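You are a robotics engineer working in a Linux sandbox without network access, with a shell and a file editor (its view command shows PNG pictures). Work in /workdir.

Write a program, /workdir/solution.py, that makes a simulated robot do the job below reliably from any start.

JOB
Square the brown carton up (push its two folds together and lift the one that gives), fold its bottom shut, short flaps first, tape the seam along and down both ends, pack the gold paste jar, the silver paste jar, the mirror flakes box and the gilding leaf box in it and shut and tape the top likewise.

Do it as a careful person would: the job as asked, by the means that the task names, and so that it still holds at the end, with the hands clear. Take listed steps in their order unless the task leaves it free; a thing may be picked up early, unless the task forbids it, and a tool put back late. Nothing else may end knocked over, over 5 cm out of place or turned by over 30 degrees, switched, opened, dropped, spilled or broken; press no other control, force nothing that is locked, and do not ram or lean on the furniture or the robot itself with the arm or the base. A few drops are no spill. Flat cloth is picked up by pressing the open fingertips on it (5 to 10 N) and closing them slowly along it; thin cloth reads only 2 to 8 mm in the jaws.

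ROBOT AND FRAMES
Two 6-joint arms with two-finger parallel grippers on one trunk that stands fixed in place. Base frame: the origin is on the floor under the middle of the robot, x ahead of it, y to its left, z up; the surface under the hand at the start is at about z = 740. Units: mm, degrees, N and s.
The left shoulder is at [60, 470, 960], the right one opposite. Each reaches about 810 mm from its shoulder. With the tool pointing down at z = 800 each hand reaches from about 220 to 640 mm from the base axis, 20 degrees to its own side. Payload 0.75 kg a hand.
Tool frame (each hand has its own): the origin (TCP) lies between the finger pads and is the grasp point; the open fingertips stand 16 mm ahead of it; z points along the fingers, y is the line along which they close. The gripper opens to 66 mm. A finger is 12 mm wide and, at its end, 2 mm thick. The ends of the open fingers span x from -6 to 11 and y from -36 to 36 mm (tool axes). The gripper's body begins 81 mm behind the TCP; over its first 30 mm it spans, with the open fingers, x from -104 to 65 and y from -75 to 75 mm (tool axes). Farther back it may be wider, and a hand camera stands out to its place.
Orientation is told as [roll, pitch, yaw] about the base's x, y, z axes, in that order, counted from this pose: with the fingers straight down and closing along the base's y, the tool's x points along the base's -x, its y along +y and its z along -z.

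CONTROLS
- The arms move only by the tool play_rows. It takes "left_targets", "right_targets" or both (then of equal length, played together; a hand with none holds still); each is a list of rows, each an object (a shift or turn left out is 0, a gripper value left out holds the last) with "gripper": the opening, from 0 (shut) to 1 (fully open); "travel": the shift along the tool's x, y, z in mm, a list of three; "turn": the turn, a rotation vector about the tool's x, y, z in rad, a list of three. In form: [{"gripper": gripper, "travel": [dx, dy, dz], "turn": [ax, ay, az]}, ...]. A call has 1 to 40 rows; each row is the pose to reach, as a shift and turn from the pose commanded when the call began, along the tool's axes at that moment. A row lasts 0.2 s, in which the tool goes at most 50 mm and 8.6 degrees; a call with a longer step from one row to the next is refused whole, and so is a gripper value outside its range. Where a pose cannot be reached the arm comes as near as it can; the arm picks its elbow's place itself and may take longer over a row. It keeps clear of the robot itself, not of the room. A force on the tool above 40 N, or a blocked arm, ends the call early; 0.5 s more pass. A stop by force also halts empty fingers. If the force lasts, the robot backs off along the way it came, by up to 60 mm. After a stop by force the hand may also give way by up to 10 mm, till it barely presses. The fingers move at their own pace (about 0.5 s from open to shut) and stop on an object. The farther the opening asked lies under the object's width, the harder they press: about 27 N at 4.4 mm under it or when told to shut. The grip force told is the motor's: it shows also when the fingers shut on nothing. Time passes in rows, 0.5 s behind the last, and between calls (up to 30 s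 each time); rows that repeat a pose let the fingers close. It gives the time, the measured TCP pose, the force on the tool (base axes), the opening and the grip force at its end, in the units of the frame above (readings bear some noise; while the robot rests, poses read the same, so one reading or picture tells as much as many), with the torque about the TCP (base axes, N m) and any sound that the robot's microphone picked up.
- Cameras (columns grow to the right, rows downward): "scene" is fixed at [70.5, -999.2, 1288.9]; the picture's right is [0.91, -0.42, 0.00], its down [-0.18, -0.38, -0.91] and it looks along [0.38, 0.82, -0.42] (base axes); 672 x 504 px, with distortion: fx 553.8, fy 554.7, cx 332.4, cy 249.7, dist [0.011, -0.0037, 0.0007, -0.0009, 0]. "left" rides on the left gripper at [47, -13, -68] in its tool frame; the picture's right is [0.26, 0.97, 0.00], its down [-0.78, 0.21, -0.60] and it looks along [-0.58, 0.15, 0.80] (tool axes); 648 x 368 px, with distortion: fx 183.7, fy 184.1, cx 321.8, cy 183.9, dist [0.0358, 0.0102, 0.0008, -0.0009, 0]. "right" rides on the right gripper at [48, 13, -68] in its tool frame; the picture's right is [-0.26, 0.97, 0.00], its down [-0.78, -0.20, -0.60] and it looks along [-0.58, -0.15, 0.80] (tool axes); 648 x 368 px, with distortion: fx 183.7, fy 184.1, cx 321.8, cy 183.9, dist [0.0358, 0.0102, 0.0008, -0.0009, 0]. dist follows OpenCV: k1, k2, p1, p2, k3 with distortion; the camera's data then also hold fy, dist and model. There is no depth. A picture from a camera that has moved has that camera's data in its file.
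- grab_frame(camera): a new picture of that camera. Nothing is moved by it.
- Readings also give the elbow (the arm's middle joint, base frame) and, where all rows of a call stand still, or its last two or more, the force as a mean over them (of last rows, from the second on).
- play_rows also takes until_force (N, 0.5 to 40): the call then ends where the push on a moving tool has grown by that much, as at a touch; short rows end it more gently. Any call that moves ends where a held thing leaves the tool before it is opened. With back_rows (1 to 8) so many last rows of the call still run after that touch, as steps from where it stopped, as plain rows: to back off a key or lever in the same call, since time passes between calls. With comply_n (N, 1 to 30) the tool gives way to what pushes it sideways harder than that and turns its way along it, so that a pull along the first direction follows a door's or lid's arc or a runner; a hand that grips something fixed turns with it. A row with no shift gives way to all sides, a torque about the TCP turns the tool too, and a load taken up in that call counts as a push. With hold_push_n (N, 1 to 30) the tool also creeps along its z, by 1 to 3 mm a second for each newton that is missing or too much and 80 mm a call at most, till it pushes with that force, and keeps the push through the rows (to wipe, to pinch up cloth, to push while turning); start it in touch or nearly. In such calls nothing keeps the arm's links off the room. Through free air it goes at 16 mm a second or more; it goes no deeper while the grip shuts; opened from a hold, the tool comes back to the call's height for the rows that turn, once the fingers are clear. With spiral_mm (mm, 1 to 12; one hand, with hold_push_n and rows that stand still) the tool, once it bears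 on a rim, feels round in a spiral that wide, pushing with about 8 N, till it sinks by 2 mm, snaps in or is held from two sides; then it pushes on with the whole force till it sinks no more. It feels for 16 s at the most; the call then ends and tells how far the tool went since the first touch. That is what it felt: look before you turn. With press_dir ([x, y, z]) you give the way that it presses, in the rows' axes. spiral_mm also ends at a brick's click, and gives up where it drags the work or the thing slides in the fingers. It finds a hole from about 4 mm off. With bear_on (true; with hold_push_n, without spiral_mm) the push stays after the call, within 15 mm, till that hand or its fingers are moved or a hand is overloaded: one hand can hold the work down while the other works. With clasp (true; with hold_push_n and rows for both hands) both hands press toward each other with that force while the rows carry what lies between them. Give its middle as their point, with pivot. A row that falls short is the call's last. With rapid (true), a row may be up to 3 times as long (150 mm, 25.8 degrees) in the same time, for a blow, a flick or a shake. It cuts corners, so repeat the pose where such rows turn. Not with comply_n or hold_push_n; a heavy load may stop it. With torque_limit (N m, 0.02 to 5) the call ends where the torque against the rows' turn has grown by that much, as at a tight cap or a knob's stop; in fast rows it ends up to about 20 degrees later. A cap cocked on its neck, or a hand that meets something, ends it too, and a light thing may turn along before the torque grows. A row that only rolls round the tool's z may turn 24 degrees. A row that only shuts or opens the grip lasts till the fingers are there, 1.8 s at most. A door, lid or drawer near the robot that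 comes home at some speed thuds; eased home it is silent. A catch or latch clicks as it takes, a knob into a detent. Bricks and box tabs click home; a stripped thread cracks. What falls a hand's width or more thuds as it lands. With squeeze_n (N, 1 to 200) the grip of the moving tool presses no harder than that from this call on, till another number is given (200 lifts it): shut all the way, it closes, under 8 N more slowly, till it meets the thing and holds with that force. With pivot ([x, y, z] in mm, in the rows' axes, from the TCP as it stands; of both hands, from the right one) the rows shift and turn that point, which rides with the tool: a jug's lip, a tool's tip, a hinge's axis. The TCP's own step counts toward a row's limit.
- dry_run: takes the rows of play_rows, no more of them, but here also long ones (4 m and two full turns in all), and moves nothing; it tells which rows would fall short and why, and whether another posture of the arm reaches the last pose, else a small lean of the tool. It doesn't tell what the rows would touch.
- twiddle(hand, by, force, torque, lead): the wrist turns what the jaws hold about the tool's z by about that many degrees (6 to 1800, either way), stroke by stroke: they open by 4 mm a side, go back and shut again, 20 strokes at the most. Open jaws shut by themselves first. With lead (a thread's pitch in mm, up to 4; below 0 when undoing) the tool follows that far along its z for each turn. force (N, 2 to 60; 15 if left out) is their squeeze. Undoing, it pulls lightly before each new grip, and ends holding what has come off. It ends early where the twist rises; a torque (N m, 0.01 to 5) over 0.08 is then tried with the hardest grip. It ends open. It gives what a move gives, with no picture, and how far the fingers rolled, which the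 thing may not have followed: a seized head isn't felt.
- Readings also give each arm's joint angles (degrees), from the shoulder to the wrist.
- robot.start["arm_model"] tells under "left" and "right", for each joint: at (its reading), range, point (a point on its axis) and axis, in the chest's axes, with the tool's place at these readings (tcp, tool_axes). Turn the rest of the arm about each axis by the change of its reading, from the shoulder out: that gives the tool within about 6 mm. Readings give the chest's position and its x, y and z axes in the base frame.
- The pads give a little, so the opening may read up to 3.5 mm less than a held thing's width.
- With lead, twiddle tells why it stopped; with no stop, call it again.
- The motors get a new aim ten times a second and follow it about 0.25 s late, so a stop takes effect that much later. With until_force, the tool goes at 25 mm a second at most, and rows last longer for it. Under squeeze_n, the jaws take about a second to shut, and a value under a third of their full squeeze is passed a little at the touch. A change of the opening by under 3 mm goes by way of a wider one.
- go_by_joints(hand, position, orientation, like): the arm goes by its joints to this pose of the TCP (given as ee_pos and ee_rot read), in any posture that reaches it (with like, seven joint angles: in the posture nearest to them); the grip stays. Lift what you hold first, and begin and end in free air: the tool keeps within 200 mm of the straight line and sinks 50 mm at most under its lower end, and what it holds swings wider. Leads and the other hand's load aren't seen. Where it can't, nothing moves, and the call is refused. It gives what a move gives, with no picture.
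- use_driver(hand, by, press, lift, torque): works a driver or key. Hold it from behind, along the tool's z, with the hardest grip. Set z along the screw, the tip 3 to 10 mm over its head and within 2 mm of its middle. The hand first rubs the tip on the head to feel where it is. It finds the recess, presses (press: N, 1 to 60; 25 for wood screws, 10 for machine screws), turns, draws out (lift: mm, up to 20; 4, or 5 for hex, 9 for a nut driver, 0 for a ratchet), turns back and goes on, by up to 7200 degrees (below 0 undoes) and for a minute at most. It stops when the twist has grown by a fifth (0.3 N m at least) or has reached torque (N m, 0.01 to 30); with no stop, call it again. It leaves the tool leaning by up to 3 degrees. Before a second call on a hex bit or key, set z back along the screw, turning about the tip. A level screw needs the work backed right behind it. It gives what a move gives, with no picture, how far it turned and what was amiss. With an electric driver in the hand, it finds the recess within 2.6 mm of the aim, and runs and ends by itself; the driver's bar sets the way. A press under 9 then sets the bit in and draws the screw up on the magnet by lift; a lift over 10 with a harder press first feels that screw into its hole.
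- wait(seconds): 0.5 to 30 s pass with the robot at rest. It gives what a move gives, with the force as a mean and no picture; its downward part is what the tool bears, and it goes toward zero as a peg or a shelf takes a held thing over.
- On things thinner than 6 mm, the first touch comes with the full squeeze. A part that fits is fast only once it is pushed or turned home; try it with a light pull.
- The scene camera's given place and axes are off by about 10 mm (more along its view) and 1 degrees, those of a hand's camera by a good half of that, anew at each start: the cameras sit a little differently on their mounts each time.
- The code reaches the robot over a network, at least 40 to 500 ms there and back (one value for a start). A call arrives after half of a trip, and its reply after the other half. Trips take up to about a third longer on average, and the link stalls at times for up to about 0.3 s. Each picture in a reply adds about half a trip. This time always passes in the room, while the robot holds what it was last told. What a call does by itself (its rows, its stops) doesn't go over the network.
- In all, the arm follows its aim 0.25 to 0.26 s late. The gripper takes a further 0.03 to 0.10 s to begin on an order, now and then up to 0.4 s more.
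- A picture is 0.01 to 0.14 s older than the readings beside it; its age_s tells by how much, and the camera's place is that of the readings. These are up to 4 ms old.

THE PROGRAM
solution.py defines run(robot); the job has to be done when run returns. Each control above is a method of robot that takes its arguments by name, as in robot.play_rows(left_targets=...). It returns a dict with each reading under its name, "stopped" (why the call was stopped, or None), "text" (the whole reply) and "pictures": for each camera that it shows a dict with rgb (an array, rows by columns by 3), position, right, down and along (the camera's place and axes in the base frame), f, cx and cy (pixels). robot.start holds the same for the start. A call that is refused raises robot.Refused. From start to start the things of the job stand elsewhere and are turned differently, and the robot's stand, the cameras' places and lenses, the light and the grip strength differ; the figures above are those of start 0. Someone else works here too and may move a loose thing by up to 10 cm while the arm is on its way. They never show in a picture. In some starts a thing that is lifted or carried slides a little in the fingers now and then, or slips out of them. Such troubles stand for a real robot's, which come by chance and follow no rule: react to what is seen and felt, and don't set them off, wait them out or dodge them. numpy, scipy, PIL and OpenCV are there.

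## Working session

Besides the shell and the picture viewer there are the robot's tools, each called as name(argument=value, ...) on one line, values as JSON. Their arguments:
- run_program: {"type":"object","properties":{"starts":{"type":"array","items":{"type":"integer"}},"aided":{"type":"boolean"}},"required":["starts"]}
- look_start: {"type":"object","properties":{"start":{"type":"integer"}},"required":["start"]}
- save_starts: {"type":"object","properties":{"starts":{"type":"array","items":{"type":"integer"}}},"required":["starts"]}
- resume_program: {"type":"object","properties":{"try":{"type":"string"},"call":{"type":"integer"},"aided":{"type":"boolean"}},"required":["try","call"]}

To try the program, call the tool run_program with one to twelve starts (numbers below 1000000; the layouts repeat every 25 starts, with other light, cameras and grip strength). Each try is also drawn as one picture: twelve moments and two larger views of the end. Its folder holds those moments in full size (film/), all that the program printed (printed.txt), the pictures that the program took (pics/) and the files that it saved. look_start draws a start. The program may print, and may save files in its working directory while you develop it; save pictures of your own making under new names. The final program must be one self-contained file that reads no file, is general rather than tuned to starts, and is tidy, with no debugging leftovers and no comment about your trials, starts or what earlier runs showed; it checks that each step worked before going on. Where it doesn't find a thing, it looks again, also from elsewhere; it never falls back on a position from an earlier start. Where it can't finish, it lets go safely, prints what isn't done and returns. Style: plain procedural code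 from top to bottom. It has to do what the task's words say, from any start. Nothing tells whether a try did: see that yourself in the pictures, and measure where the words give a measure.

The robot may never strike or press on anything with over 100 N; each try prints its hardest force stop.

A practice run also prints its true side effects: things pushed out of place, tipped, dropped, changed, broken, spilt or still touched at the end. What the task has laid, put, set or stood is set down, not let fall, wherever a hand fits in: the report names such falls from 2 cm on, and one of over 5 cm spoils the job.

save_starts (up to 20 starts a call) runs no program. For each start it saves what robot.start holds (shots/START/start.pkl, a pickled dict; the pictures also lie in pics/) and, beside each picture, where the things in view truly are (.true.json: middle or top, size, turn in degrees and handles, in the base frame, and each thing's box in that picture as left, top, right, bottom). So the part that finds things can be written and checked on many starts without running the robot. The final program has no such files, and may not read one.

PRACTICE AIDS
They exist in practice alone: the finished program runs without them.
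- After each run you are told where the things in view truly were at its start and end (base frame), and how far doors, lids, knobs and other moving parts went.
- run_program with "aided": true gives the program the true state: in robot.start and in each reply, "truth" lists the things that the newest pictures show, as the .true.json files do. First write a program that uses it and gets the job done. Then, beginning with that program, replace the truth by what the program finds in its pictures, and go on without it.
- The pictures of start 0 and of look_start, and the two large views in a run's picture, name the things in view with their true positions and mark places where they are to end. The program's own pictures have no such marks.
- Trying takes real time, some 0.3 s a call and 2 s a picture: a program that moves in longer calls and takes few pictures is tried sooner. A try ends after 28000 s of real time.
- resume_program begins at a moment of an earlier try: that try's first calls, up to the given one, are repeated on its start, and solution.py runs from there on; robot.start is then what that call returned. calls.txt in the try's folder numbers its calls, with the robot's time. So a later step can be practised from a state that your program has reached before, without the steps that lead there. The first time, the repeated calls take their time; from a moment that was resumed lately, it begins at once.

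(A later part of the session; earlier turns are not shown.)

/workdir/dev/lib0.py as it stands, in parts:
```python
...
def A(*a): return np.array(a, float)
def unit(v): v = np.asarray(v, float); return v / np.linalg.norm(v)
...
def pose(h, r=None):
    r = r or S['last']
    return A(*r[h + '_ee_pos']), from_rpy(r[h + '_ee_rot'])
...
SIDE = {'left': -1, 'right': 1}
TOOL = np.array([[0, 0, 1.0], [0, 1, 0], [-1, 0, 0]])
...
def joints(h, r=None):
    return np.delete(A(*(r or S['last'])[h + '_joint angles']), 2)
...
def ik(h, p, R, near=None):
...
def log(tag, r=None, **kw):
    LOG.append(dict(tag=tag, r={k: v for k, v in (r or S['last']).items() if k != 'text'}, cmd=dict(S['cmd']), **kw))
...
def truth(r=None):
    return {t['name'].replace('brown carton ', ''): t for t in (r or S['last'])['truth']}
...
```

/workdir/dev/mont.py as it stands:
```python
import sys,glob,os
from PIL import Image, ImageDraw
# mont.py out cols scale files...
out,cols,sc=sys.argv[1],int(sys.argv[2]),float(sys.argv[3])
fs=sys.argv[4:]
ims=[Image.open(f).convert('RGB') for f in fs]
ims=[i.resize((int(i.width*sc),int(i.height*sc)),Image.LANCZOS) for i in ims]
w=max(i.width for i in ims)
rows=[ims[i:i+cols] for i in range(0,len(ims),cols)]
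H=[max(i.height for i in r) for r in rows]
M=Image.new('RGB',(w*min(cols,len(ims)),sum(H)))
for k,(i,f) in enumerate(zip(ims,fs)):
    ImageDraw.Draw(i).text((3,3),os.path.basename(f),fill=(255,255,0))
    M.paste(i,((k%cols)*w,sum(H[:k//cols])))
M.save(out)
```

```bash
cd /workdir; cat > dev/a2.py <<'EOF'
exec(open('/workdir/dev/lib0.py').read())
np.set_printoptions(precision=2,suppress=True,linewidth=200)
L=pickle.load(open('runs/004_start7/log.pkl','rb'))
prev={}
for e in L:
    if e['tag'] in('start','gbj'): print(e['tag'],e['r']['left_ee_pos'],e['r']['left_ee_rot'],e['r']['right_ee_pos'],e['r']['right_ee_rot'])
    if e['tag']=='move': qm=joints(e['h'],e['r'])
    if e['tag']=='wait' and e['h']=='right':
        h=e['h']; q=joints(h,e['r'])
        print(np.round(e['q']),np.sign(e['q']-prev.get(h,e['q'])).astype(int),q-e['q'],(q-qm)[1:3],e['r'][h+'_contact_force'])
        prev[h]=e['q']
EOF
python3 dev/a2.py; cd runs/004_start7/pics;  python3 /workdir/dev/mont.py /workdir/v/a.png 4 0.6 $(ls *_left.png | head -8) $(ls *_right.png | head -8)
```

```text
start [365.4, 203.5, 1048.0] [0.4, 0.6, 0.0] [349.7, -52.7, 986.8] [-0.7, 0.4, 0.1]
gbj [365.7, 203.2, 1044.4] [0.3, 0.5, 0.0] [349.8, -52.8, 986.8] [-0.7, 0.4, 0.1]
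gbj [365.7, 203.2, 1044.3] [0.3, 0.5, 0.0] [349.7, -52.5, 980.8] [-0.7, 0.3, 0.1]
[  1.  32.  59.  33. 110.   2.] [0 0 0 0 0 0] [-0.09  0.14  0.85 -0.49 -0.22 -0.24] [ 0.1 -0.3] [-11.3, -1.3, -3.6]
[ 23.  -9. 140.  41.  40. -96.] [ 1 -1  1  1 -1 -1] [-0.23  1.53 -0.12 -0.09  0.25 -0.01] [-0.1  0.1] [6.2, 1.5, -0.6]
[ 56.  26.  74.   5.  79. 106.] [ 1  1 -1 -1  1  1] [-0.06  0.21  0.92 -0.15 -0.4  -0.03] [ 0.1 -0.1] [-5.7, -7.8, -2.2]
[ 26.  23. 111.  61.  55. -64.] [-1 -1  1  1 -1 -1] [ 0.13  2.28 -0.19 -0.28  0.13  0.49] [0.  0.1] [6.4, 3.6, -3.6]
[ 15.  19.  97.  49.  76. -85.] [-1 -1 -1 -1  1 -1] [ 0.09  2.2   0.85 -0.17 -0.16 -0.  ] [0. 0.] [-1.0, -0.8, -3.6]
[ 33.   2. 131.  41.  34. 135.] [ 1 -1  1 -1 -1  1] [-0.03  1.66 -0.02  0.09  0.   -0.23] [0. 0.] [4.8, 2.2, -1.1]
[ 29.  24.  61.  20. 104.  89.] [-1  1 -1 -1  1 -1] [ 0.11  0.1   0.95 -0.11 -0.39  0.19] [ 0.  -0.2] [-9.6, -4.9, -4.2]
[ -1.  32.  78.  46.  87. 120.] [-1  1  1  1 -1  1] [-0.02  0.28 -0.02 -0.35  0.25 -0.56] [0.1 0. ] [0.4, -0.5, 2.1]
[ 63.  48.  29.   2. 112. 133.] [ 1  1 -1 -1  1  1] [-0.12  0.33  1.08  0.08 -0.32 -0.34] [0. 0.] [-2.4, -5.3, -1.1]
[  3. -18. 132.  43.  59.  15.] [-1 -1  1  1 -1 -1] [ 0.29  1.28 -0.09 -0.58  0.17  0.79] [-0.2  0.2] [6.8, 1.0, 1.0]
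[ 12. -30. 126.  33.  63.  96.] [ 1 -1 -1 -1  1  1] [-0.1   0.9   1.01 -0.07 -0.1  -0.18] [-0.1  0. ] [1.0, -0.4, -3.4]
[   3.   19.   94.   44.   83. -127.] [-1  1 -1  1  1 -1] [ 0.07  0.05  0.7  -0.35 -0.26 -0.02] [ 0.  -0.1] [-6.3, 0.7, -0.5]
[ 28.  -6. 102.  36.  72. 134.] [ 1 -1  1 -1 -1  1] [-0.08  1.71  0.02 -0.23  0.14 -0.43] [-0.1  0.1] [7.6, 3.2, 2.7]
[  3.   8.  89.  40.  95. 140.] [-1  1 -1  1  1  1] [ 0.13 -0.07  1.03 -0.33 -0.28 -0.33] [ 0.2 -0.2] [-9.2, 0.5, -3.2]
[ 38.  49.  49.  15. 102. -88.] [ 1  1 -1 -1  1 -1] [-0.03  0.35  0.95 -0.2  -0.27  0.37] [ 0.3 -0.3] [-11.2, -8.8, -1.1]
[-10.  31. 105.  46.  87.  17.] [-1 -1  1  1 -1  1] [ 0.14  2.25 -0.24 -0.43  0.13 -0.26] [0.  0.1] [6.6, -1.6, -4.5]
[  27.   55.   35.   27.  103. -134.] [ 1  1 -1 -1  1 -1] [-0.13  0.14  1.46 -0.11 -0.37  0.  ] [ 0.2 -0.2] [-14.1, -6.3, -1.1]
[ 55.  45.  49.  -6.  89. 122.] [ 1 -1  1 -1 -1  1] [-0.15  2.94  0.05  0.39  0.23 -0.26] [0. 0.] [2.1, 1.9, -2.5]
[40. 26. 71. 24. 89. 76.] [-1 -1  1  1  1 -1] [ 0.06  2.41 -0.04 -0.31 -0.14  0.33] [0. 0.] [7.6, 7.6, 0.8]
[-16. -10. 125.  49.  89. -56.] [-1 -1  1  1 -1 -1] [ 0.08  1.42  0.12 -0.44 -0.25  0.2 ] [0.  0.1] [7.1, -1.3, -1.0]
[ 5. 24. 90. 51. 92. 23.] [ 1  1 -1  1  1  1] [-0.11  0.34  0.71 -0.4  -0.2  -0.11] [ 0.2 -0.2] [-8.7, -1.0, -0.5]
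[ 17.  18.  97.  41.  72. 128.] [ 1 -1  1 -1 -1  1] [-0.21  2.27 -0.05 -0.06  0.26 -0.51] [0.  0.1] [8.5, 1.9, -1.0]
```

View /workdir/v/a.png

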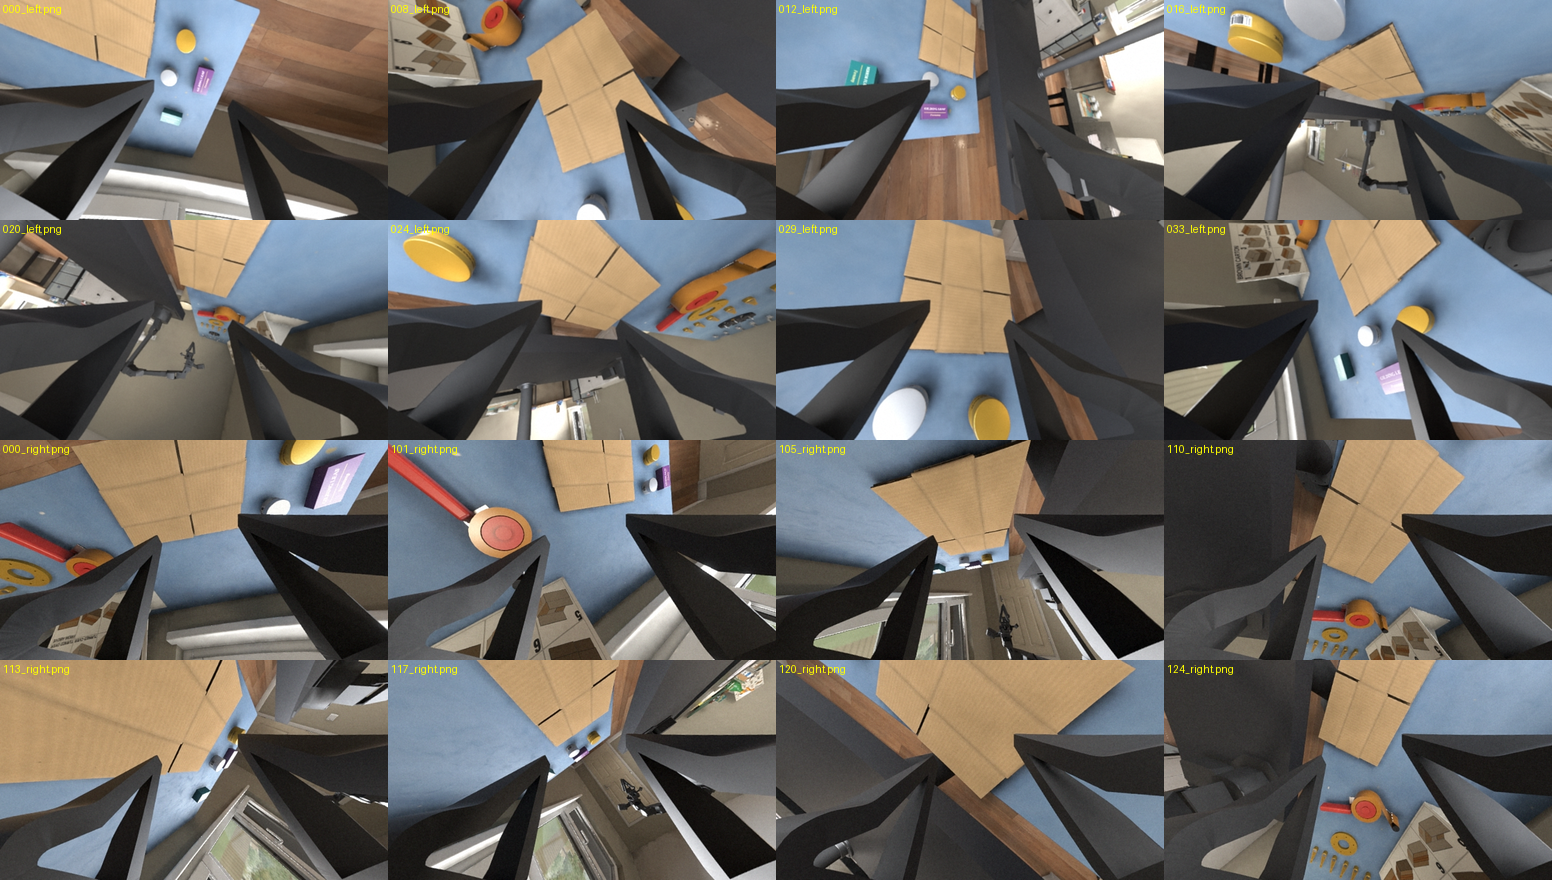

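```bash
cd /workdir; cat > dev/vis0.py <<'EOF'
import cv2
from scipy.optimize import least_squares, minimize
from scipy.ndimage import map_coordinates
def cam_of(pic):
    M=np.column_stack([pic['right'],pic['down'],pic['along']]); U,_,V=np.linalg.svd(M)
    return np.array(pic['position'],float),U@V
def project(pic,cam,P):
    Q=(np.asarray(P,float)-cam[0])@cam[1]; z=np.maximum(Q[...,2],1e-3)
    x,y=Q[...,0]/z,Q[...,1]/z; r=x*x+y*y; k1,k2,p1,p2,k3=pic['dist']
    r=np.minimum(r,9)
    d=1+k1*r+k2*r*r
    return np.stack([pic['f']*(x*d+2*p1*x*y+p2*(r+2*x*x))+pic['cx'],pic['fy']*(y*d+p1*(r+2*y*y)+2*p2*x*y)+pic['cy']],-1)
def rays(pic,cam,uv):
    K=np.array([[pic['f'],0,pic['cx']],[0,pic['fy'],pic['cy']],[0,0,1]])
    xy=cv2.undistortPointsIter(np.asarray(uv,float).reshape(-1,1,2),K,np.array(pic['dist'],float),None,None,(3,30,1e-5))[:,0]
    return np.c_[xy,np.ones(len(xy))]@cam[1].T
def onplane(pic,cam,uv,z):
    d=rays(pic,cam,uv); return cam[0]+d*((z-cam[0][2])/d[:,2])[:,None]
def samp(im,uv): return map_coordinates(im,[uv[...,1],uv[...,0]],order=1,mode='nearest')
def inside(pic,uv,m=3):
    H,W=pic['rgb'].shape[:2]; return (uv[...,0]>m)&(uv[...,0]<W-1-m)&(uv[...,1]>m)&(uv[...,1]<H-1-m)
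def nudge(cam,x): return cam[0]+x[:3],Rot.from_rotvec(x[3:],degrees=True).as_matrix()@cam[1]
EOF
cat > dev/a3.py <<'EOF'
exec(open('/workdir/dev/lib0.py').read()); exec(open('/workdir/dev/vis0.py').read())
import sys
out=[]
for run in sys.argv[1:]:
  L=pickle.load(open(run+'/log.pkl','rb')); T=truth(L[0]['r'])
  c=A(*T['brown carton']['centre']); b=A(*T['back wall']['pivot']); 
  u=unit((b-c)*A(1,1,0)); v=np.cross(Z,u); c[2]=740; B=np.array([u,v,Z])
  segs=[]
  for s in(-1,1):
    segs+=[((-94,110.5*s,7),(35,110.5*s,11.5),(0,s,0)),((46,115*s,12.5),(236,115*s,12.5),(0,s,0)),((40.5,55*s,11.5),(40.5,105*s,11.5),None)]
    segs+=[((238.5,50*s,12.5),(238.5,110*s,12.5),(1,0,0)),((-97,50*s,7),(-97,105*s,7),(-1,0,0))]
  P=[];D=[];N=[];ridge=[]
  for a,b,n in segs:
    a,b=A(*a),A(*b)
    for t in np.linspace(0,1,int(np.linalg.norm(b-a)/6)): P.append(a+(b-a)*t); N.append(n or (1,0,0)); D.append(unit(b-a)); ridge.append(n is None)
  Pl=np.array(P);P=Pl@B+c;N=np.array(N,float)@B;D=np.array(D)@B;ridge=np.array(ridge)
  for h in SIDE:
    E=[e for e in L if e['tag']=='pic' and e['h']==h]
    sat=np.percentile([np.ptp(e['pic']['rgb'].astype(float),axis=2) for e in E],90,axis=0)
    fm=cv2.dilate(cv2.morphologyEx((sat<16).astype(np.uint8),cv2.MORPH_OPEN,np.ones((3,3))),np.ones((9,9))).astype(float)
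    for k,e in enumerate(E):
        pic=e['pic']; cam=cam_of(pic); I=pic['rgb'].astype(np.float32)
        F=I[...,0]+I[...,1]-1.2*I[...,2]
        M=((I[...,0]-I[...,2]>35)&(I[...,1]>0.76*I[...,0])&(I[...,0]>140)).astype(np.float32)
        x=np.zeros(6)
        for sg in(12,5):
            Ms=cv2.GaussianBlur(M*(1-fm),(0,0),sg)/np.maximum(cv2.GaussianBlur(1-fm,(0,0),sg),.01)
            uv=project(pic,nudge(cam,x),P[~ridge]); ok=inside(pic,uv,8)&(samp(fm,uv)<.5)
            x=least_squares(lambda x:np.r_[(samp(Ms,project(pic,nudge(cam,x),P[~ridge][ok]))-.5)*5,x[:3]/4,x[3:]/4],x,diff_step=None,loss='soft_l1').x
        for rng in(8,4,2.5):
            cm=nudge(cam,x); uv=project(pic,cm,P); d=project(pic,cm,P+D)-uv; n=np.c_[-d[:,1],d[:,0]]; n/=np.linalg.norm(n,axis=1)[:,None]+1e-9
            n*=np.sign(((project(pic,cm,P+N)-uv)*n).sum(1))[:,None]
            ts=np.arange(-rng,rng+.01,.25); g=lambda o:samp(F,uv[:,None]+n[:,None]*(ts+o)[None,:,None])
            r=np.where(ridge[:,None],(g(-2.5)+g(2.5))/2-(g(0)+g(.8)+g(-.8))/3,(g(-1)+g(-.5)-g(.5)-g(1))/2)
            j=r.argmax(1); m=uv+n*ts[j][:,None]; ok=inside(pic,m)&inside(pic,uv)&(samp(fm,m)<.5)&(r.max(1)>25)&(j>0)&(j<len(ts)-1)
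            s=least_squares(lambda x:np.r_[((project(pic,nudge(cam,x),P[ok])-m[ok])*n[ok]).sum(1),x[:3]/15,x[3:]/8],x,loss='soft_l1',f_scale=.5); x=s.x
        out.append(dict(run=run,h=h,q=joints(h,e['r']),qc=ik(h,*e['cmd'][h]),r=e['r'],pic={a:b for a,b in pic.items() if a!='rgb'},P=P[ok],Pl=Pl[ok],idx=np.where(ok)[0],N=N[ok],m=m[ok],n=n[ok],x=x,med=np.median(np.abs(s.fun))))
        if run==sys.argv[1]: print(h,k,np.round(out[-1]['q']),ok.sum(),x,round(np.median(np.abs(s.fun)),2))
        im=pic['rgb'][...,::-1].copy()
        for p in project(pic,cam,P): cv2.circle(im,tuple(np.clip(p,-999,999).astype(int).tolist()),1,(0,0,255),-1)
        for p in project(pic,nudge(cam,x),P[ok]): cv2.circle(im,tuple(np.round(p).astype(int).tolist()),1,(0,255,0),-1)
        if run==sys.argv[1]: cv2.imwrite(f'v/f_{h}{k:02d}.png',im)
pickle.dump(out,open('v/cal.pkl','wb'))
EOF
python3 dev/a3.py runs/004_start7 runs/004_start19 runs/004_start10;  python3 /workdir/dev/mont.py /workdir/v/a.png 3 0.8 v/f_left0[0-2].png v/f_right0[0-2].png
```

```text
left 0 [45. 28. 94. 60. 48. 42.] 130 [ 9.   4.7 -2.9 -3.6  1.3  2.1] 0.25
left 1 [  5.  34.  56.  50. 112. 101.] 133 [-20.2  13.8  -9.6  -5.3  -1.8   2.2] 0.26
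left 2 [  26.   60.   42.   40.   96. -125.] 145 [-12.8   3.6  -1.6  -3.5  -0.6   2.6] 0.26
left 3 [ 28.  24.  73.  42.  86. -82.] 122 [ -5.8   0.5 -10.9  -3.9   0.2   1.3] 0.23
left 4 [  43.   46.   46.   20.   85. -129.] 117 [-4.9  3.8 -2.6 -3.1  0.2  0.6] 0.24
left 5 [34. 34. 98. 70. 58. 61.] 110 [ 4.3  6.3 -2.6 -3.5 -0.1  3.1] 0.28
left 6 [ 32.   1. 138.  95.  34. -27.] 95 [13.7  3.2 -3.9 -2.4  1.1  2.1] 0.03
left 7 [48. 25. 88. 36. 53.  5.] 102 [ 9.8  1.7 -0.3 -2.8  2.5  1.1] 0.31
left 8 [  6.   8. 111.  50.  86. -75.] 158 [ 6.5 -5.7 -9.6 -3.3 -0.2  1.5] 0.01
left 9 [  9.  31.  98.  57.  73. -37.] 82 [ 1.5 -0.2 -1.5 -2.8 -0.1  2.5] 0.05
left 10 [ 22.  12. 119.  76.  48.  71.] 145 [ 2.1  6.6 -7.3 -3.4 -0.4  3.2] 0.24
left 11 [  9.   1. 120.  61.  54. 111.] 142 [ -2.7   4.3 -11.6  -3.7  -0.9   2.9] 0.23
left 12 [ 13.  38.  77.  53.  79. -84.] 130 [-7.5 -0.5 -3.5 -3.  -0.5  2.5] 0.23
left 13 [ 46.  34.  75.  40.  63. -49.] 97 [ 1.2 -0.6 -3.3 -2.8  1.3  1.3] 0.24
left 14 [ 70.   3. 102. -30.  52. -84.] 145 [  7.5   7.7 -13.   -2.2   2.8   0.8] 0.25
left 15 [ 13.  23.  71.  44.  96. 105.] 130 [-15.6  13.7 -10.2  -5.5  -1.5   2. ] 0.25
left 16 [ 46.  20.  92.  26.  55. 133.] 92 [-3.7 12.5 -6.3 -5.  -0.1  2.1] 0.48
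left 17 [  26.   38.   72.   43.   71. -108.] 143 [-9.6  2.3 -3.8 -3.3 -0.6  2.5] 0.26
left 18 [  31.   33.   96.   62.   65. -125.] 130 [ 2.8 -2.9 -1.9 -2.2  0.1  2.5] 0.22
left 19 [ 47.  20. 123. 115.  26. 124.] 108 [ 6.6  3.8 -4.6 -1.2  0.5  3.2] 0.23
left 20 [ 46.  37.  68.  35.  61. -62.] 93 [-0.5  1.8 -4.5 -2.9  1.3  1.4] 0.26
left 21 [64. 45. 55. -3. 64. 77.] 97 [14.6  0.8  3.7 -2.4  5.2  0.4] 0.3
right 0 [  1.  32.  60.  32. 109.   2.] 92 [ 7.7 -4.8 -4.   1.3  1.  -2.3] 0.24
right 1 [ 23.  -8. 140.  41.  40. -96.] 133 [ 1.6  0.2 -0.8  1.5  0.7 -4.3] 0.25
right 2 [ 56.  26.  75.   5.  78. 106.] 103 [ 0.1 -4.1 -2.1  1.2  0.8 -2.9] 0.48
right 3 [ 26.  25. 111.  60.  55. -64.] 77 [ 9.9  0.8 -5.9  1.   1.6 -3.6] 0.22
right 4 [ 16.  22.  98.  48.  76. -85.] 94 [  7.7   5.9 -11.6   2.1   1.8  -2.9] 0.44
right 5 [ 33.   4. 130.  41.  34. 134.] 89 [ 3.2 -9.  -2.4  1.2  2.5 -4.8] 0.24
right 6 [ 29.  24.  62.  20. 104.  89.] 110 [-17.2   8.8   1.7  -0.9  -1.8  -2.1] 0.29
right 7 [ -1.  32.  78.  46.  88. 120.] 151 [-10.1  -6.8   0.5   1.4   0.3  -3.2] 0.35
right 8 [ 63.  49.  30.   2. 111. 132.] 106 [ 1.1 -2.6 -4.8  0.2  0.9 -2.7] 0.24
right 9 [  4. -17. 132.  42.  59.  15.] 86 [ 13.9 -11.2  -3.7   2.6   2.2  -3.3] 0.23
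right 10 [ 12. -29. 127.  33.  63.  95.] 134 [ 1.5 -9.1 -6.7  2.9  1.3 -3.5] 0.25
right 11 [   3.   20.   94.   43.   83. -127.] 122 [ 1.1  6.7 -0.7  1.2  1.1 -3. ] 0.39
right 12 [ 28.  -4. 102.  36.  72. 133.] 125 [ 2.9 -1.3 -4.2  1.2  2.2 -2.9] 0.36
right 13 [  3.   8.  90.  40.  95. 139.] 119 [-14.9  -7.3   2.4   1.5  -0.4  -3.6] 0.24
right 14 [ 38.  50.  50.  14. 102. -88.] 77 [ 12.7  17.6 -26.9  -0.1   5.8  -1. ] 0.11
right 15 [-10.  33. 105.  45.  87.  17.] 102 [ 1.7 -2.9 -8.   0.   1.3 -3.1] 0.45
right 16 [  26.   55.   37.   27.  102. -134.] 105 [-6.4  0.5  5.6  1.1  0.2 -3.1] 0.28
right 17 [ 55.  48.  49.  -6.  89. 121.] 102 [-1.5 -4.9 -3.6  0.8  0.6 -2.7] 0.25
right 18 [40. 28. 71. 24. 89. 76.] 116 [-20.2  -0.7  -2.8   0.2  -2.9  -3.4] 0.22
right 19 [-16.  -8. 125.  49.  89. -56.] 129 [ 4.5 -0.3 -8.6  1.7  0.7 -3.8] 0.26
right 20 [ 5. 24. 91. 50. 92. 23.] 151 [-6.4 -5.9 -2.8  0.7 -0.  -3.8] 0.24
right 21 [ 16.  20.  97.  41.  72. 127.] 115 [-12.1  -8.5   5.7   1.   -0.5  -4.2] 0.26
```

View /workdir/v/a.png

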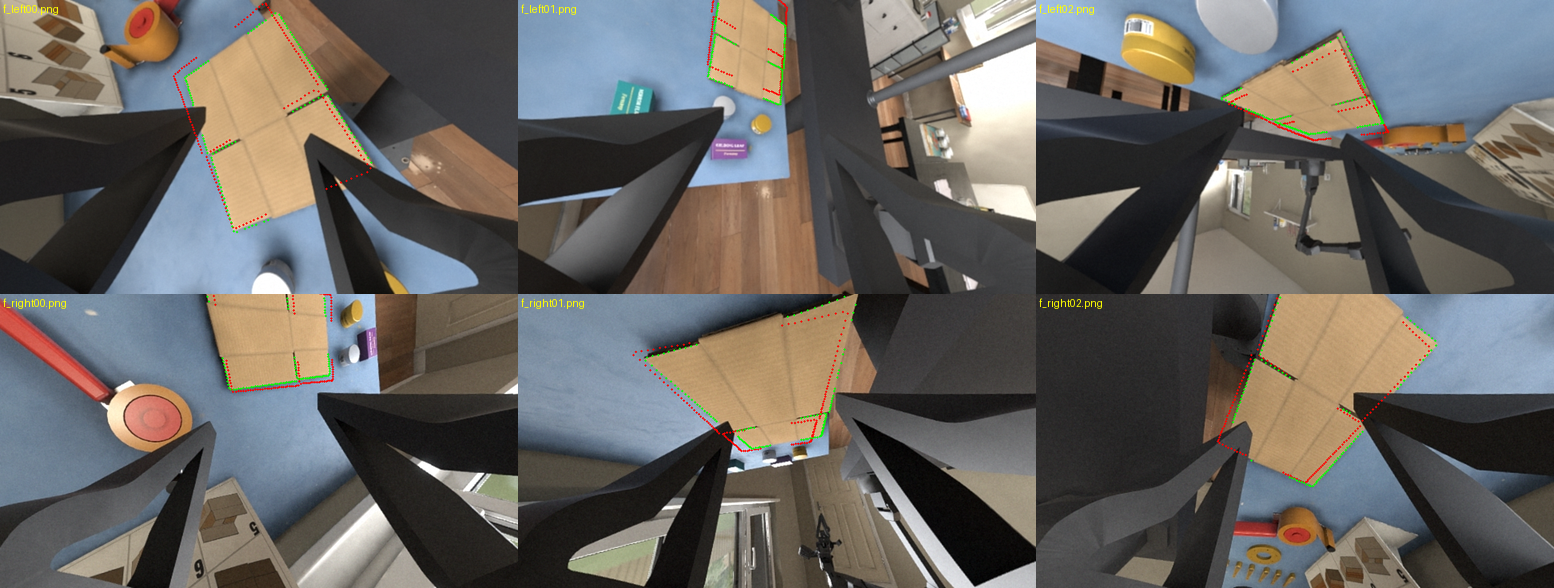

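```bash
cd /workdir; cat > dev/a4.py <<'EOF'
exec(open('/workdir/dev/lib0.py').read()); exec(open('/workdir/dev/vis0.py').read())
np.set_printoptions(precision=2,suppress=True,linewidth=220)
D=pickle.load(open('v/cal.pkl','rb'))
def r1(k,d):
    c,s=np.cos(np.radians(d)),np.sin(np.radians(d))
    return np.array([[1,0,0],[0,c,-s],[0,s,c]] if k==0 else [[c,0,s],[0,1,0],[-s,0,c]] if k==1 else [[c,-s,0],[s,c,0],[0,0,1]])
def chain(h,q):
    s=SIDE[h]; p0=A(60,-470*s,960); R=r1(2,s*q[0]); ax=[s*Z,R[:,1]]
    R=R@r1(1,q[1]); p1=p0+R@A(59.55,0,300); c1=p0+R@A(20,0,226); R=R@r1(1,q[2]-90); p2=p1+R@A(300,0,0); c2=p1+R@A(170,0,0); ax+=[R[:,1],s*R[:,0]]
    R=R@r1(0,s*q[3]); ax.append(R[:,1]); R=R@r1(1,q[4]); ax.append(s*R[:,0]); R=R@r1(0,s*q[5])
    c3=p2+R@A(90,0,20); o=[p0,p0,p1,p2,p2,p2]; ms=[(.79,c1,1),(.74,c2,2),(.81,c3,5)]
    tau=A(*[sum(np.cross(c-o[j],-Z*m*9.81e-3)@ax[j] for m,c,k in ms if j<=k) for j in range(6)])
    return p2+R@A(199.744,0,0),R@TOOL,tau
sig=dict(off=[3]*6,mount=[6]*3+[.7]*3,sag=[1e-3,.5,.5,3,3,3],bl=[1e-3,1e-3,1e-3,1,1,1],base=[5]*3+[1]*3,gain=[2]*6,model=[2]*5,carton=[1,1,.3])
def fit(G,keys,verbose=True):
    h=G[0]['h']; sg=np.concatenate([sig[k] for k in keys])
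    def un(x):
        o={k:np.zeros(len(v)) for k,v in sig.items()}; i=0
        for k in keys: o[k]=x[i:i+len(sig[k])]; i+=len(sig[k])
        return o
    for g in G:
        p,R=pose(h,g['r']); c=cam_of(g['pic']); g['mt']=(R.T@(c[0]-p),R.T@c[1]); g['qq']=ik(h,p,R,g['q']); g['tau']=chain(h,g['qq'])[2]
    def res(x,split=False):
        o=un(x); out=[]
        for g in G:
            p,R,_=chain(h,g['qq']+o['off']+o['sag']*g['tau']+o['bl']*np.tanh(g['tau']/.03)+o['gain']*(g['qq']-A(25,25,90,40,70,0))/100)
            Rb=Rot.from_rotvec(o['base'][3:],degrees=True).as_matrix(); s0=A(60,-470*SIDE[h],960); p=s0+Rb@(p-s0)+o['base'][:3]; R=Rb@R
            mt=nudge(g['mt'],o['mount']); Pl=g['Pl']; m=o['model']; N=g['N']
            side=np.abs(np.abs(Pl[:,1])-110.5)<.01; side2=np.abs(Pl[:,1])==115
            P=g['P']+N*(m[0]*side+m[1]*side2+m[2]*(Pl[:,0]==238.5)+m[3]*(Pl[:,0]==-97)+m[4]*(Pl[:,0]==40.5))[:,None]
            g['tcp']=p-pose(h,g['r'])[0]
            out.append(((project(g['pic'],(p+R@mt[0],R@mt[1]),P)-g['m'])*g['n']).sum(1))
        return out if split else np.concatenate(out+[x/sg*.7])
    s=least_squares(res,np.zeros(len(sg)),loss='soft_l1',f_scale=.5,max_nfev=30)
    r=res(s.x,True)
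    print(G[0]['run'][9:],h,'med %.3f'%np.median(np.abs(np.concatenate(r))),' '.join(f'{k}{un(s.x)[k]}' for k in keys),'tcp',np.mean([g['tcp'] for g in G],0),np.std([g['tcp'] for g in G],0))
if __name__=='__main__':
  for keys in(['off','mount','model'],['off','mount','model','sag','bl'],['off','mount','model','base'],['off','mount','model','sag','bl','base']):
    print()
    for run in sorted({d['run'] for d in D}):
        for h in SIDE: fit([d for d in D if d['run']==run and d['h']==h and len(d['P'])>70 and d['med']<.6],keys)
EOF
time python3 dev/a4.py
```

```text
start10 left med 0.201 off[ 0.01  0.18 -0.29  0.35 -0.02  2.89] mount[ 1.59 -1.14 -1.   -0.96 -0.02 -0.15] model[ 4.05  2.27  1.   -1.25  1.86] tcp [ 0.68 -1.38  0.61] [0.71 0.2  0.35]
start10 right med 0.246 off[ 1.07  0.11 -0.12 -1.8  -0.5  -1.11] mount[-8.12 -3.6   4.5  -0.01 -0.11  0.1 ] model[ 3.01  1.63 -3.96  3.37 -3.75] tcp [-1.34  2.96 -2.44] [1.07 1.09 2.09]
start19 left med 0.260 off[-0.55  0.44 -0.36 -0.21  2.19 -2.67] mount[-10.45   3.26   1.18   0.14  -0.1    0.16] model[ 3.63  2.01 -3.23  3.23 -2.53] tcp [-1.42  3.63 -1.65] [2.56 3.33 2.61]
start19 right med 0.238 off[ 0.48  0.5  -0.95 -1.5   1.41  2.47] mount[-4.7  -1.92 -0.59 -0.17 -0.44  0.35] model[3.73 2.34 0.63 0.15 0.12] tcp [-1.5   0.41  0.12] [1.36 1.51 1.74]
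start7 left med 0.201 off[-0.67  0.05 -0.16  2.88 -0.38 -0.98] mount[-0.34 -0.75  0.03  0.12  0.41 -0.5 ] model[ 3.65  2.08  1.13 -2.06  2.47] tcp [ 5.1  -1.93  5.17] [3.42 1.77 2.36]
start7 right med 0.240 off[-0.27 -0.53  0.62  1.8  -1.23  2.27] mount[-3.   -5.06  0.74 -0.18 -0.22  0.06] model[ 3.61  1.8  -4.48  4.04 -4.44] tcp [1.91 2.66 2.87] [2.09 1.37 0.95]

start10 left med 0.191 off[-0.02 -0.62  0.15  0.35 -0.15  2.78] mount[ 1.76 -1.13 -0.15 -0.96 -0.06 -0.2 ] model[ 3.98  2.03 -1.39  0.28  0.07] sag[-0.    0.05  0.03  0.25  0.11  2.62] bl[ 0.   -0.    0.   -0.05  0.   -0.26] tcp [-0.46  0.16  1.12] [0.45 0.35 0.45]
start10 right med 0.196 off[ 0.71 -0.62  0.2  -1.8  -0.57 -1.33] mount[-8.46 -3.42  5.33  0.05 -0.1   0.06] model[ 2.78  1.62 -1.03 -0.38 -0.47] sag[-0.    0.05  0.03  0.29  0.04 -0.67] bl[ 0.   -0.    0.    0.03  0.02  0.02] tcp [-1.42  0.12 -1.92] [1.75 0.91 2.18]
start19 left med 0.838 off[-0.34  0.51 -0.43 -0.58  1.84 -1.38] mount[-0.63  0.17  0.29 -0.36 -1.17  1.38] model[ 1.01  0.81 -0.12  0.21  0.05] sag[-0.    0.06 -0.01 -0.04 -0.01 -0.02] bl[ 0.    0.01 -0.   -0.62 -0.16 -0.3 ] tcp [-1.04  1.68 -4.39] [2.89 2.9  3.63]
start19 right med 0.504 off[ 0.52  1.01 -0.91 -1.58  1.33  1.36] mount[-0.94 -0.16  0.69 -0.01 -1.12  1.29] model[ 1.3   1.35  0.21 -0.18  0.15] sag[-0.   -0.02 -0.05 -0.19 -0.22 -0.02] bl[-0.    0.   -0.   -0.16  0.03 -0.04] tcp [-0.54  1.06 -1.47] [1.38 1.37 1.82]
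start7 left med 0.409 off[-0.7   0.08 -0.42  2.71 -0.47 -0.31] mount[-0.02 -0.04  0.14  0.13  0.34  0.34] model[ 1.01  0.41 -0.24 -0.21  0.01] sag[-0.    0.03  0.09 -0.25  0.07 -0.01] bl[-0.    0.   -0.   -0.08 -0.1   0.08] tcp [ 5.34 -1.7   3.14] [3.21 1.77 2.42]
start7 right med 0.680 off[-0.5  -0.04  0.05  1.71 -1.24  0.91] mount[-0.18 -0.22  0.03  0.52 -0.71  1.05] model[ 0.21  0.31 -0.11 -0.05  0.  ] sag[ 0.    0.01  0.16 -0.22  0.04 -0.  ] bl[ 0.   -0.    0.    0.07 -0.22 -0.15] tcp [ 2.67  1.02 -0.78] [1.72 1.11 1.3 ]

start10 left med 0.155 off[-0.32  0.55 -0.44  0.32 -0.02  2.81] mount[ 0.88 -1.1  -1.31 -0.97  0.07 -0.12] model[  3.93   1.77 -19.49  19.03 -18.65] base[-12.45  16.91  -2.96  -0.11  -0.68   0.04] tcp [-8.79 17.47  0.04] [0.91 0.65 0.68]
start10 right med 0.147 off[ 0.56  0.09 -0.22 -1.85 -0.52 -1.37] mount[-8.23 -3.22  4.86  0.09 -0.08  0.05] model[ 2.89  1.86  0.33 -1.05  0.27] base[-2.26 -0.48  1.52 -0.24  0.03  0.06] tcp [-1.48 -0.22 -1.46] [1.46 1.17 1.89]
start19 left med 0.163 off[ 0.    0.79 -0.29 -0.19  2.16 -2.37] mount[-9.96  3.17  0.58  0.2  -0.16 -0.04] model[ 3.57  2.07 -1.01  0.27  0.31] base[ 5.16  0.05 -1.46 -0.12 -0.6  -0.  ] tcp [ 0.28  0.44 -2.1 ] [1.88 3.22 2.91]
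start19 right med 0.147 off[ 0.35 -0.1  -0.87 -1.45  1.55  2.75] mount[-4.39 -2.48 -0.05 -0.21 -0.48  0.04] model[ 3.38  2.25  0.22 -0.21  0.04] base[ 1.05  1.42  1.11 -0.33  0.51  0.04] tcp [-0.86  1.34  0.82] [1.5  1.71 1.77]
start7 left med 0.172 off[-0.9   0.5  -0.36  2.82 -0.44 -0.77] mount[-0.44 -0.29  0.15  0.15  0.44 -0.15] model[  3.77   1.73 -19.76  19.39 -18.88] base[-2.93 20.61 -1.9  -0.33 -0.42  0.09] tcp [ 5.1  20.23  4.84] [3.38 1.84 2.32]
start7 right med 0.164 off[-0.55 -0.02  0.45  1.75 -1.38  1.96] mount[-2.81 -4.63  1.13 -0.09 -0.26  0.09] model[ 3.52  1.69 -2.34  2.17 -2.36] base[-3.84 -0.8   1.75  0.12 -0.2  -0.06] tcp [0.57 0.06 3.28] [1.67 1.54 1.08]

start10 left med 0.153 off[-0.32  0.57 -0.42  0.32 -0.03  2.78] mount[ 0.97 -1.03 -1.31 -0.96  0.06 -0.15] model[  3.96   1.8  -17.89  17.39 -16.98] sag[ 0.   -0.   -0.01  0.05 -0.03  0.86] bl[ 0.    0.   -0.   -0.03  0.01 -0.08] base[-11.97  15.3   -2.5   -0.08  -0.67   0.04] tcp [-8.31 15.82  0.21] [0.9  0.66 0.71]
start10 right med 0.143 off[ 0.57  0.16 -0.24 -1.88 -0.51 -1.39] mount[-8.28 -3.14  5.04  0.1  -0.07  0.08] model[ 2.96  1.9   0.28 -0.72  0.07] sag[ 0.   -0.01 -0.02 -0.13  0.15  0.21] bl[-0.    0.   -0.    0.03 -0.   -0.02] base[-2.54 -0.63  2.07 -0.22  0.09  0.06] tcp [-1.45 -0.27 -1.13] [1.41 1.25 1.98]
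start19 left med 0.888 off[-0.09  0.4  -0.36 -0.52  1.9  -1.27] mount[-0.58  0.15  0.24 -0.35 -1.2   1.28] model[ 0.94  0.71 -0.12  0.17  0.05] sag[ 0.    0.05 -0.02 -0.07 -0.07 -0.02] bl[-0.   -0.   -0.   -0.64 -0.17 -0.28] base[ 0.27 -0.19 -0.12  0.39 -0.31  0.1 ] tcp [-1.8   0.54 -3.56] [2.72 2.95 3.94]
start19 right med 0.618 off[ 0.19  0.56 -0.67 -1.64  1.37  1.25] mount[-0.66 -0.11  0.46  0.04 -1.16  1.2 ] model[ 0.86  0.88  0.17 -0.09  0.1 ] sag[ 0.   -0.01 -0.13 -0.23 -0.18 -0.02] bl[-0.    0.    0.   -0.31  0.   -0.06] base[ 0.3   0.38 -0.13  0.01  0.58  0.19] tcp [ 0.31  0.74 -2.34] [1.66 1.48 2.33]
start7 left med 0.417 off[-0.4   0.1  -0.46  2.69 -0.47 -0.35] mount[-0.07 -0.03  0.19  0.13  0.36  0.39] model[ 1.05  0.51 -0.23 -0.17  0.02] sag[-0.    0.03  0.09 -0.26  0.13 -0.01] bl[ 0.   -0.   -0.   -0.07 -0.1   0.08] base[-0.06 -0.03 -0.17 -0.16  0.25  0.4 ] tcp [ 5.87 -1.25  2.49] [3.07 1.73 2.06]
start7 right med 0.632 off[-0.26 -0.16  0.09  1.7  -1.21  0.91] mount[-0.25 -0.27  0.04  0.5  -0.7   1.08] model[ 0.4   0.45 -0.15 -0.1   0.01] sag[ 0.    0.01  0.13 -0.23 -0.06 -0.  ] bl[-0.   -0.    0.    0.02 -0.21 -0.12] base[-0.16 -0.03 -0.01 -0.08  0.18 -0.26] tcp [ 2.72  1.05 -0.71] [1.71 1.11 1.22]
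real	1m37.273s
user	2m21.844s
sys	0m0.224s
```

```bash
cd /workdir; cat > dev/a5.py <<'EOF'
__name__='x'
exec(open('/workdir/dev/a4.py').read())
np.set_printoptions(precision=3)
for run in ['7','19','10']:
  L=pickle.load(open(f'runs/004_start{run}/log.pkl','rb'))
  for h in SIDE:
    E=[e for e in L if e['tag']=='wait' and e['h']==h]
    q=np.array([e['q'] for e in E]); qr=np.array([joints(h,e['r']) for e in E]); tau=np.array([chain(h,x)[2] for x in qr]); dq=np.diff(q,axis=0)
    s=''
    for j in range(6):
        ok=np.abs(dq[:,j])>3; sg=np.sign(dq[ok,j]); t=tau[1:][ok,j]; e=(qr-q)[1:][ok,j]
        M=np.c_[t,sg,sg*np.abs(t)] if j in(1,2,3,4) else np.c_[sg]
        if j in (2,3,4): M=np.c_[t,sg]
        c=np.linalg.lstsq(M,e,rcond=None)[0]; s+=f' {c}~{np.std(M@c-e):.2f}'
    print(run,h,s,tau.mean(0)[1:3])
EOF
python3 dev/a5.py
```

```text
7 left  [-0.157]~0.05 [ 0.192 -0.502 -0.079]~0.10 [ 0.074 -0.386]~0.16 [ 0.62  -0.093]~0.20 [ 0.312 -0.258]~0.12 [-0.266]~0.25 [6.993 3.306]
7 right  [-0.11]~0.07 [ 0.182 -0.545 -0.084]~0.09 [ 0.142 -0.491]~0.15 [ 0.642 -0.089]~0.13 [ 0.196 -0.224]~0.09 [-0.267]~0.21 [6.151 3.227]
19 left  [-0.125]~0.11 [ 0.182 -1.031 -0.011]~0.15 [ 0.117 -0.381]~0.27 [ 0.595 -0.077]~0.19 [-0.051 -0.181]~0.20 [-0.157]~0.26 [6.435 3.412]
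19 right  [-0.141]~0.09 [ 0.187 -1.119  0.008]~0.16 [ 0.09  -0.345]~0.15 [ 0.616 -0.102]~0.12 [ 0.39  -0.146]~0.15 [-0.225]~0.15 [5.871 3.347]
10 left  [-0.126]~0.12 [ 0.187 -0.441 -0.082]~0.14 [ 0.115 -0.336]~0.26 [ 0.571 -0.11 ]~0.23 [ 0.176 -0.092]~0.17 [-0.253]~0.24 [6.962 3.584]
10 right  [-0.151]~0.11 [ 0.173 -0.601 -0.075]~0.21 [ 0.147 -0.508]~0.30 [ 0.516 -0.153]~0.16 [ 0.632 -0.257]~0.16 [-0.23]~0.24 [6.015 3.318]
```

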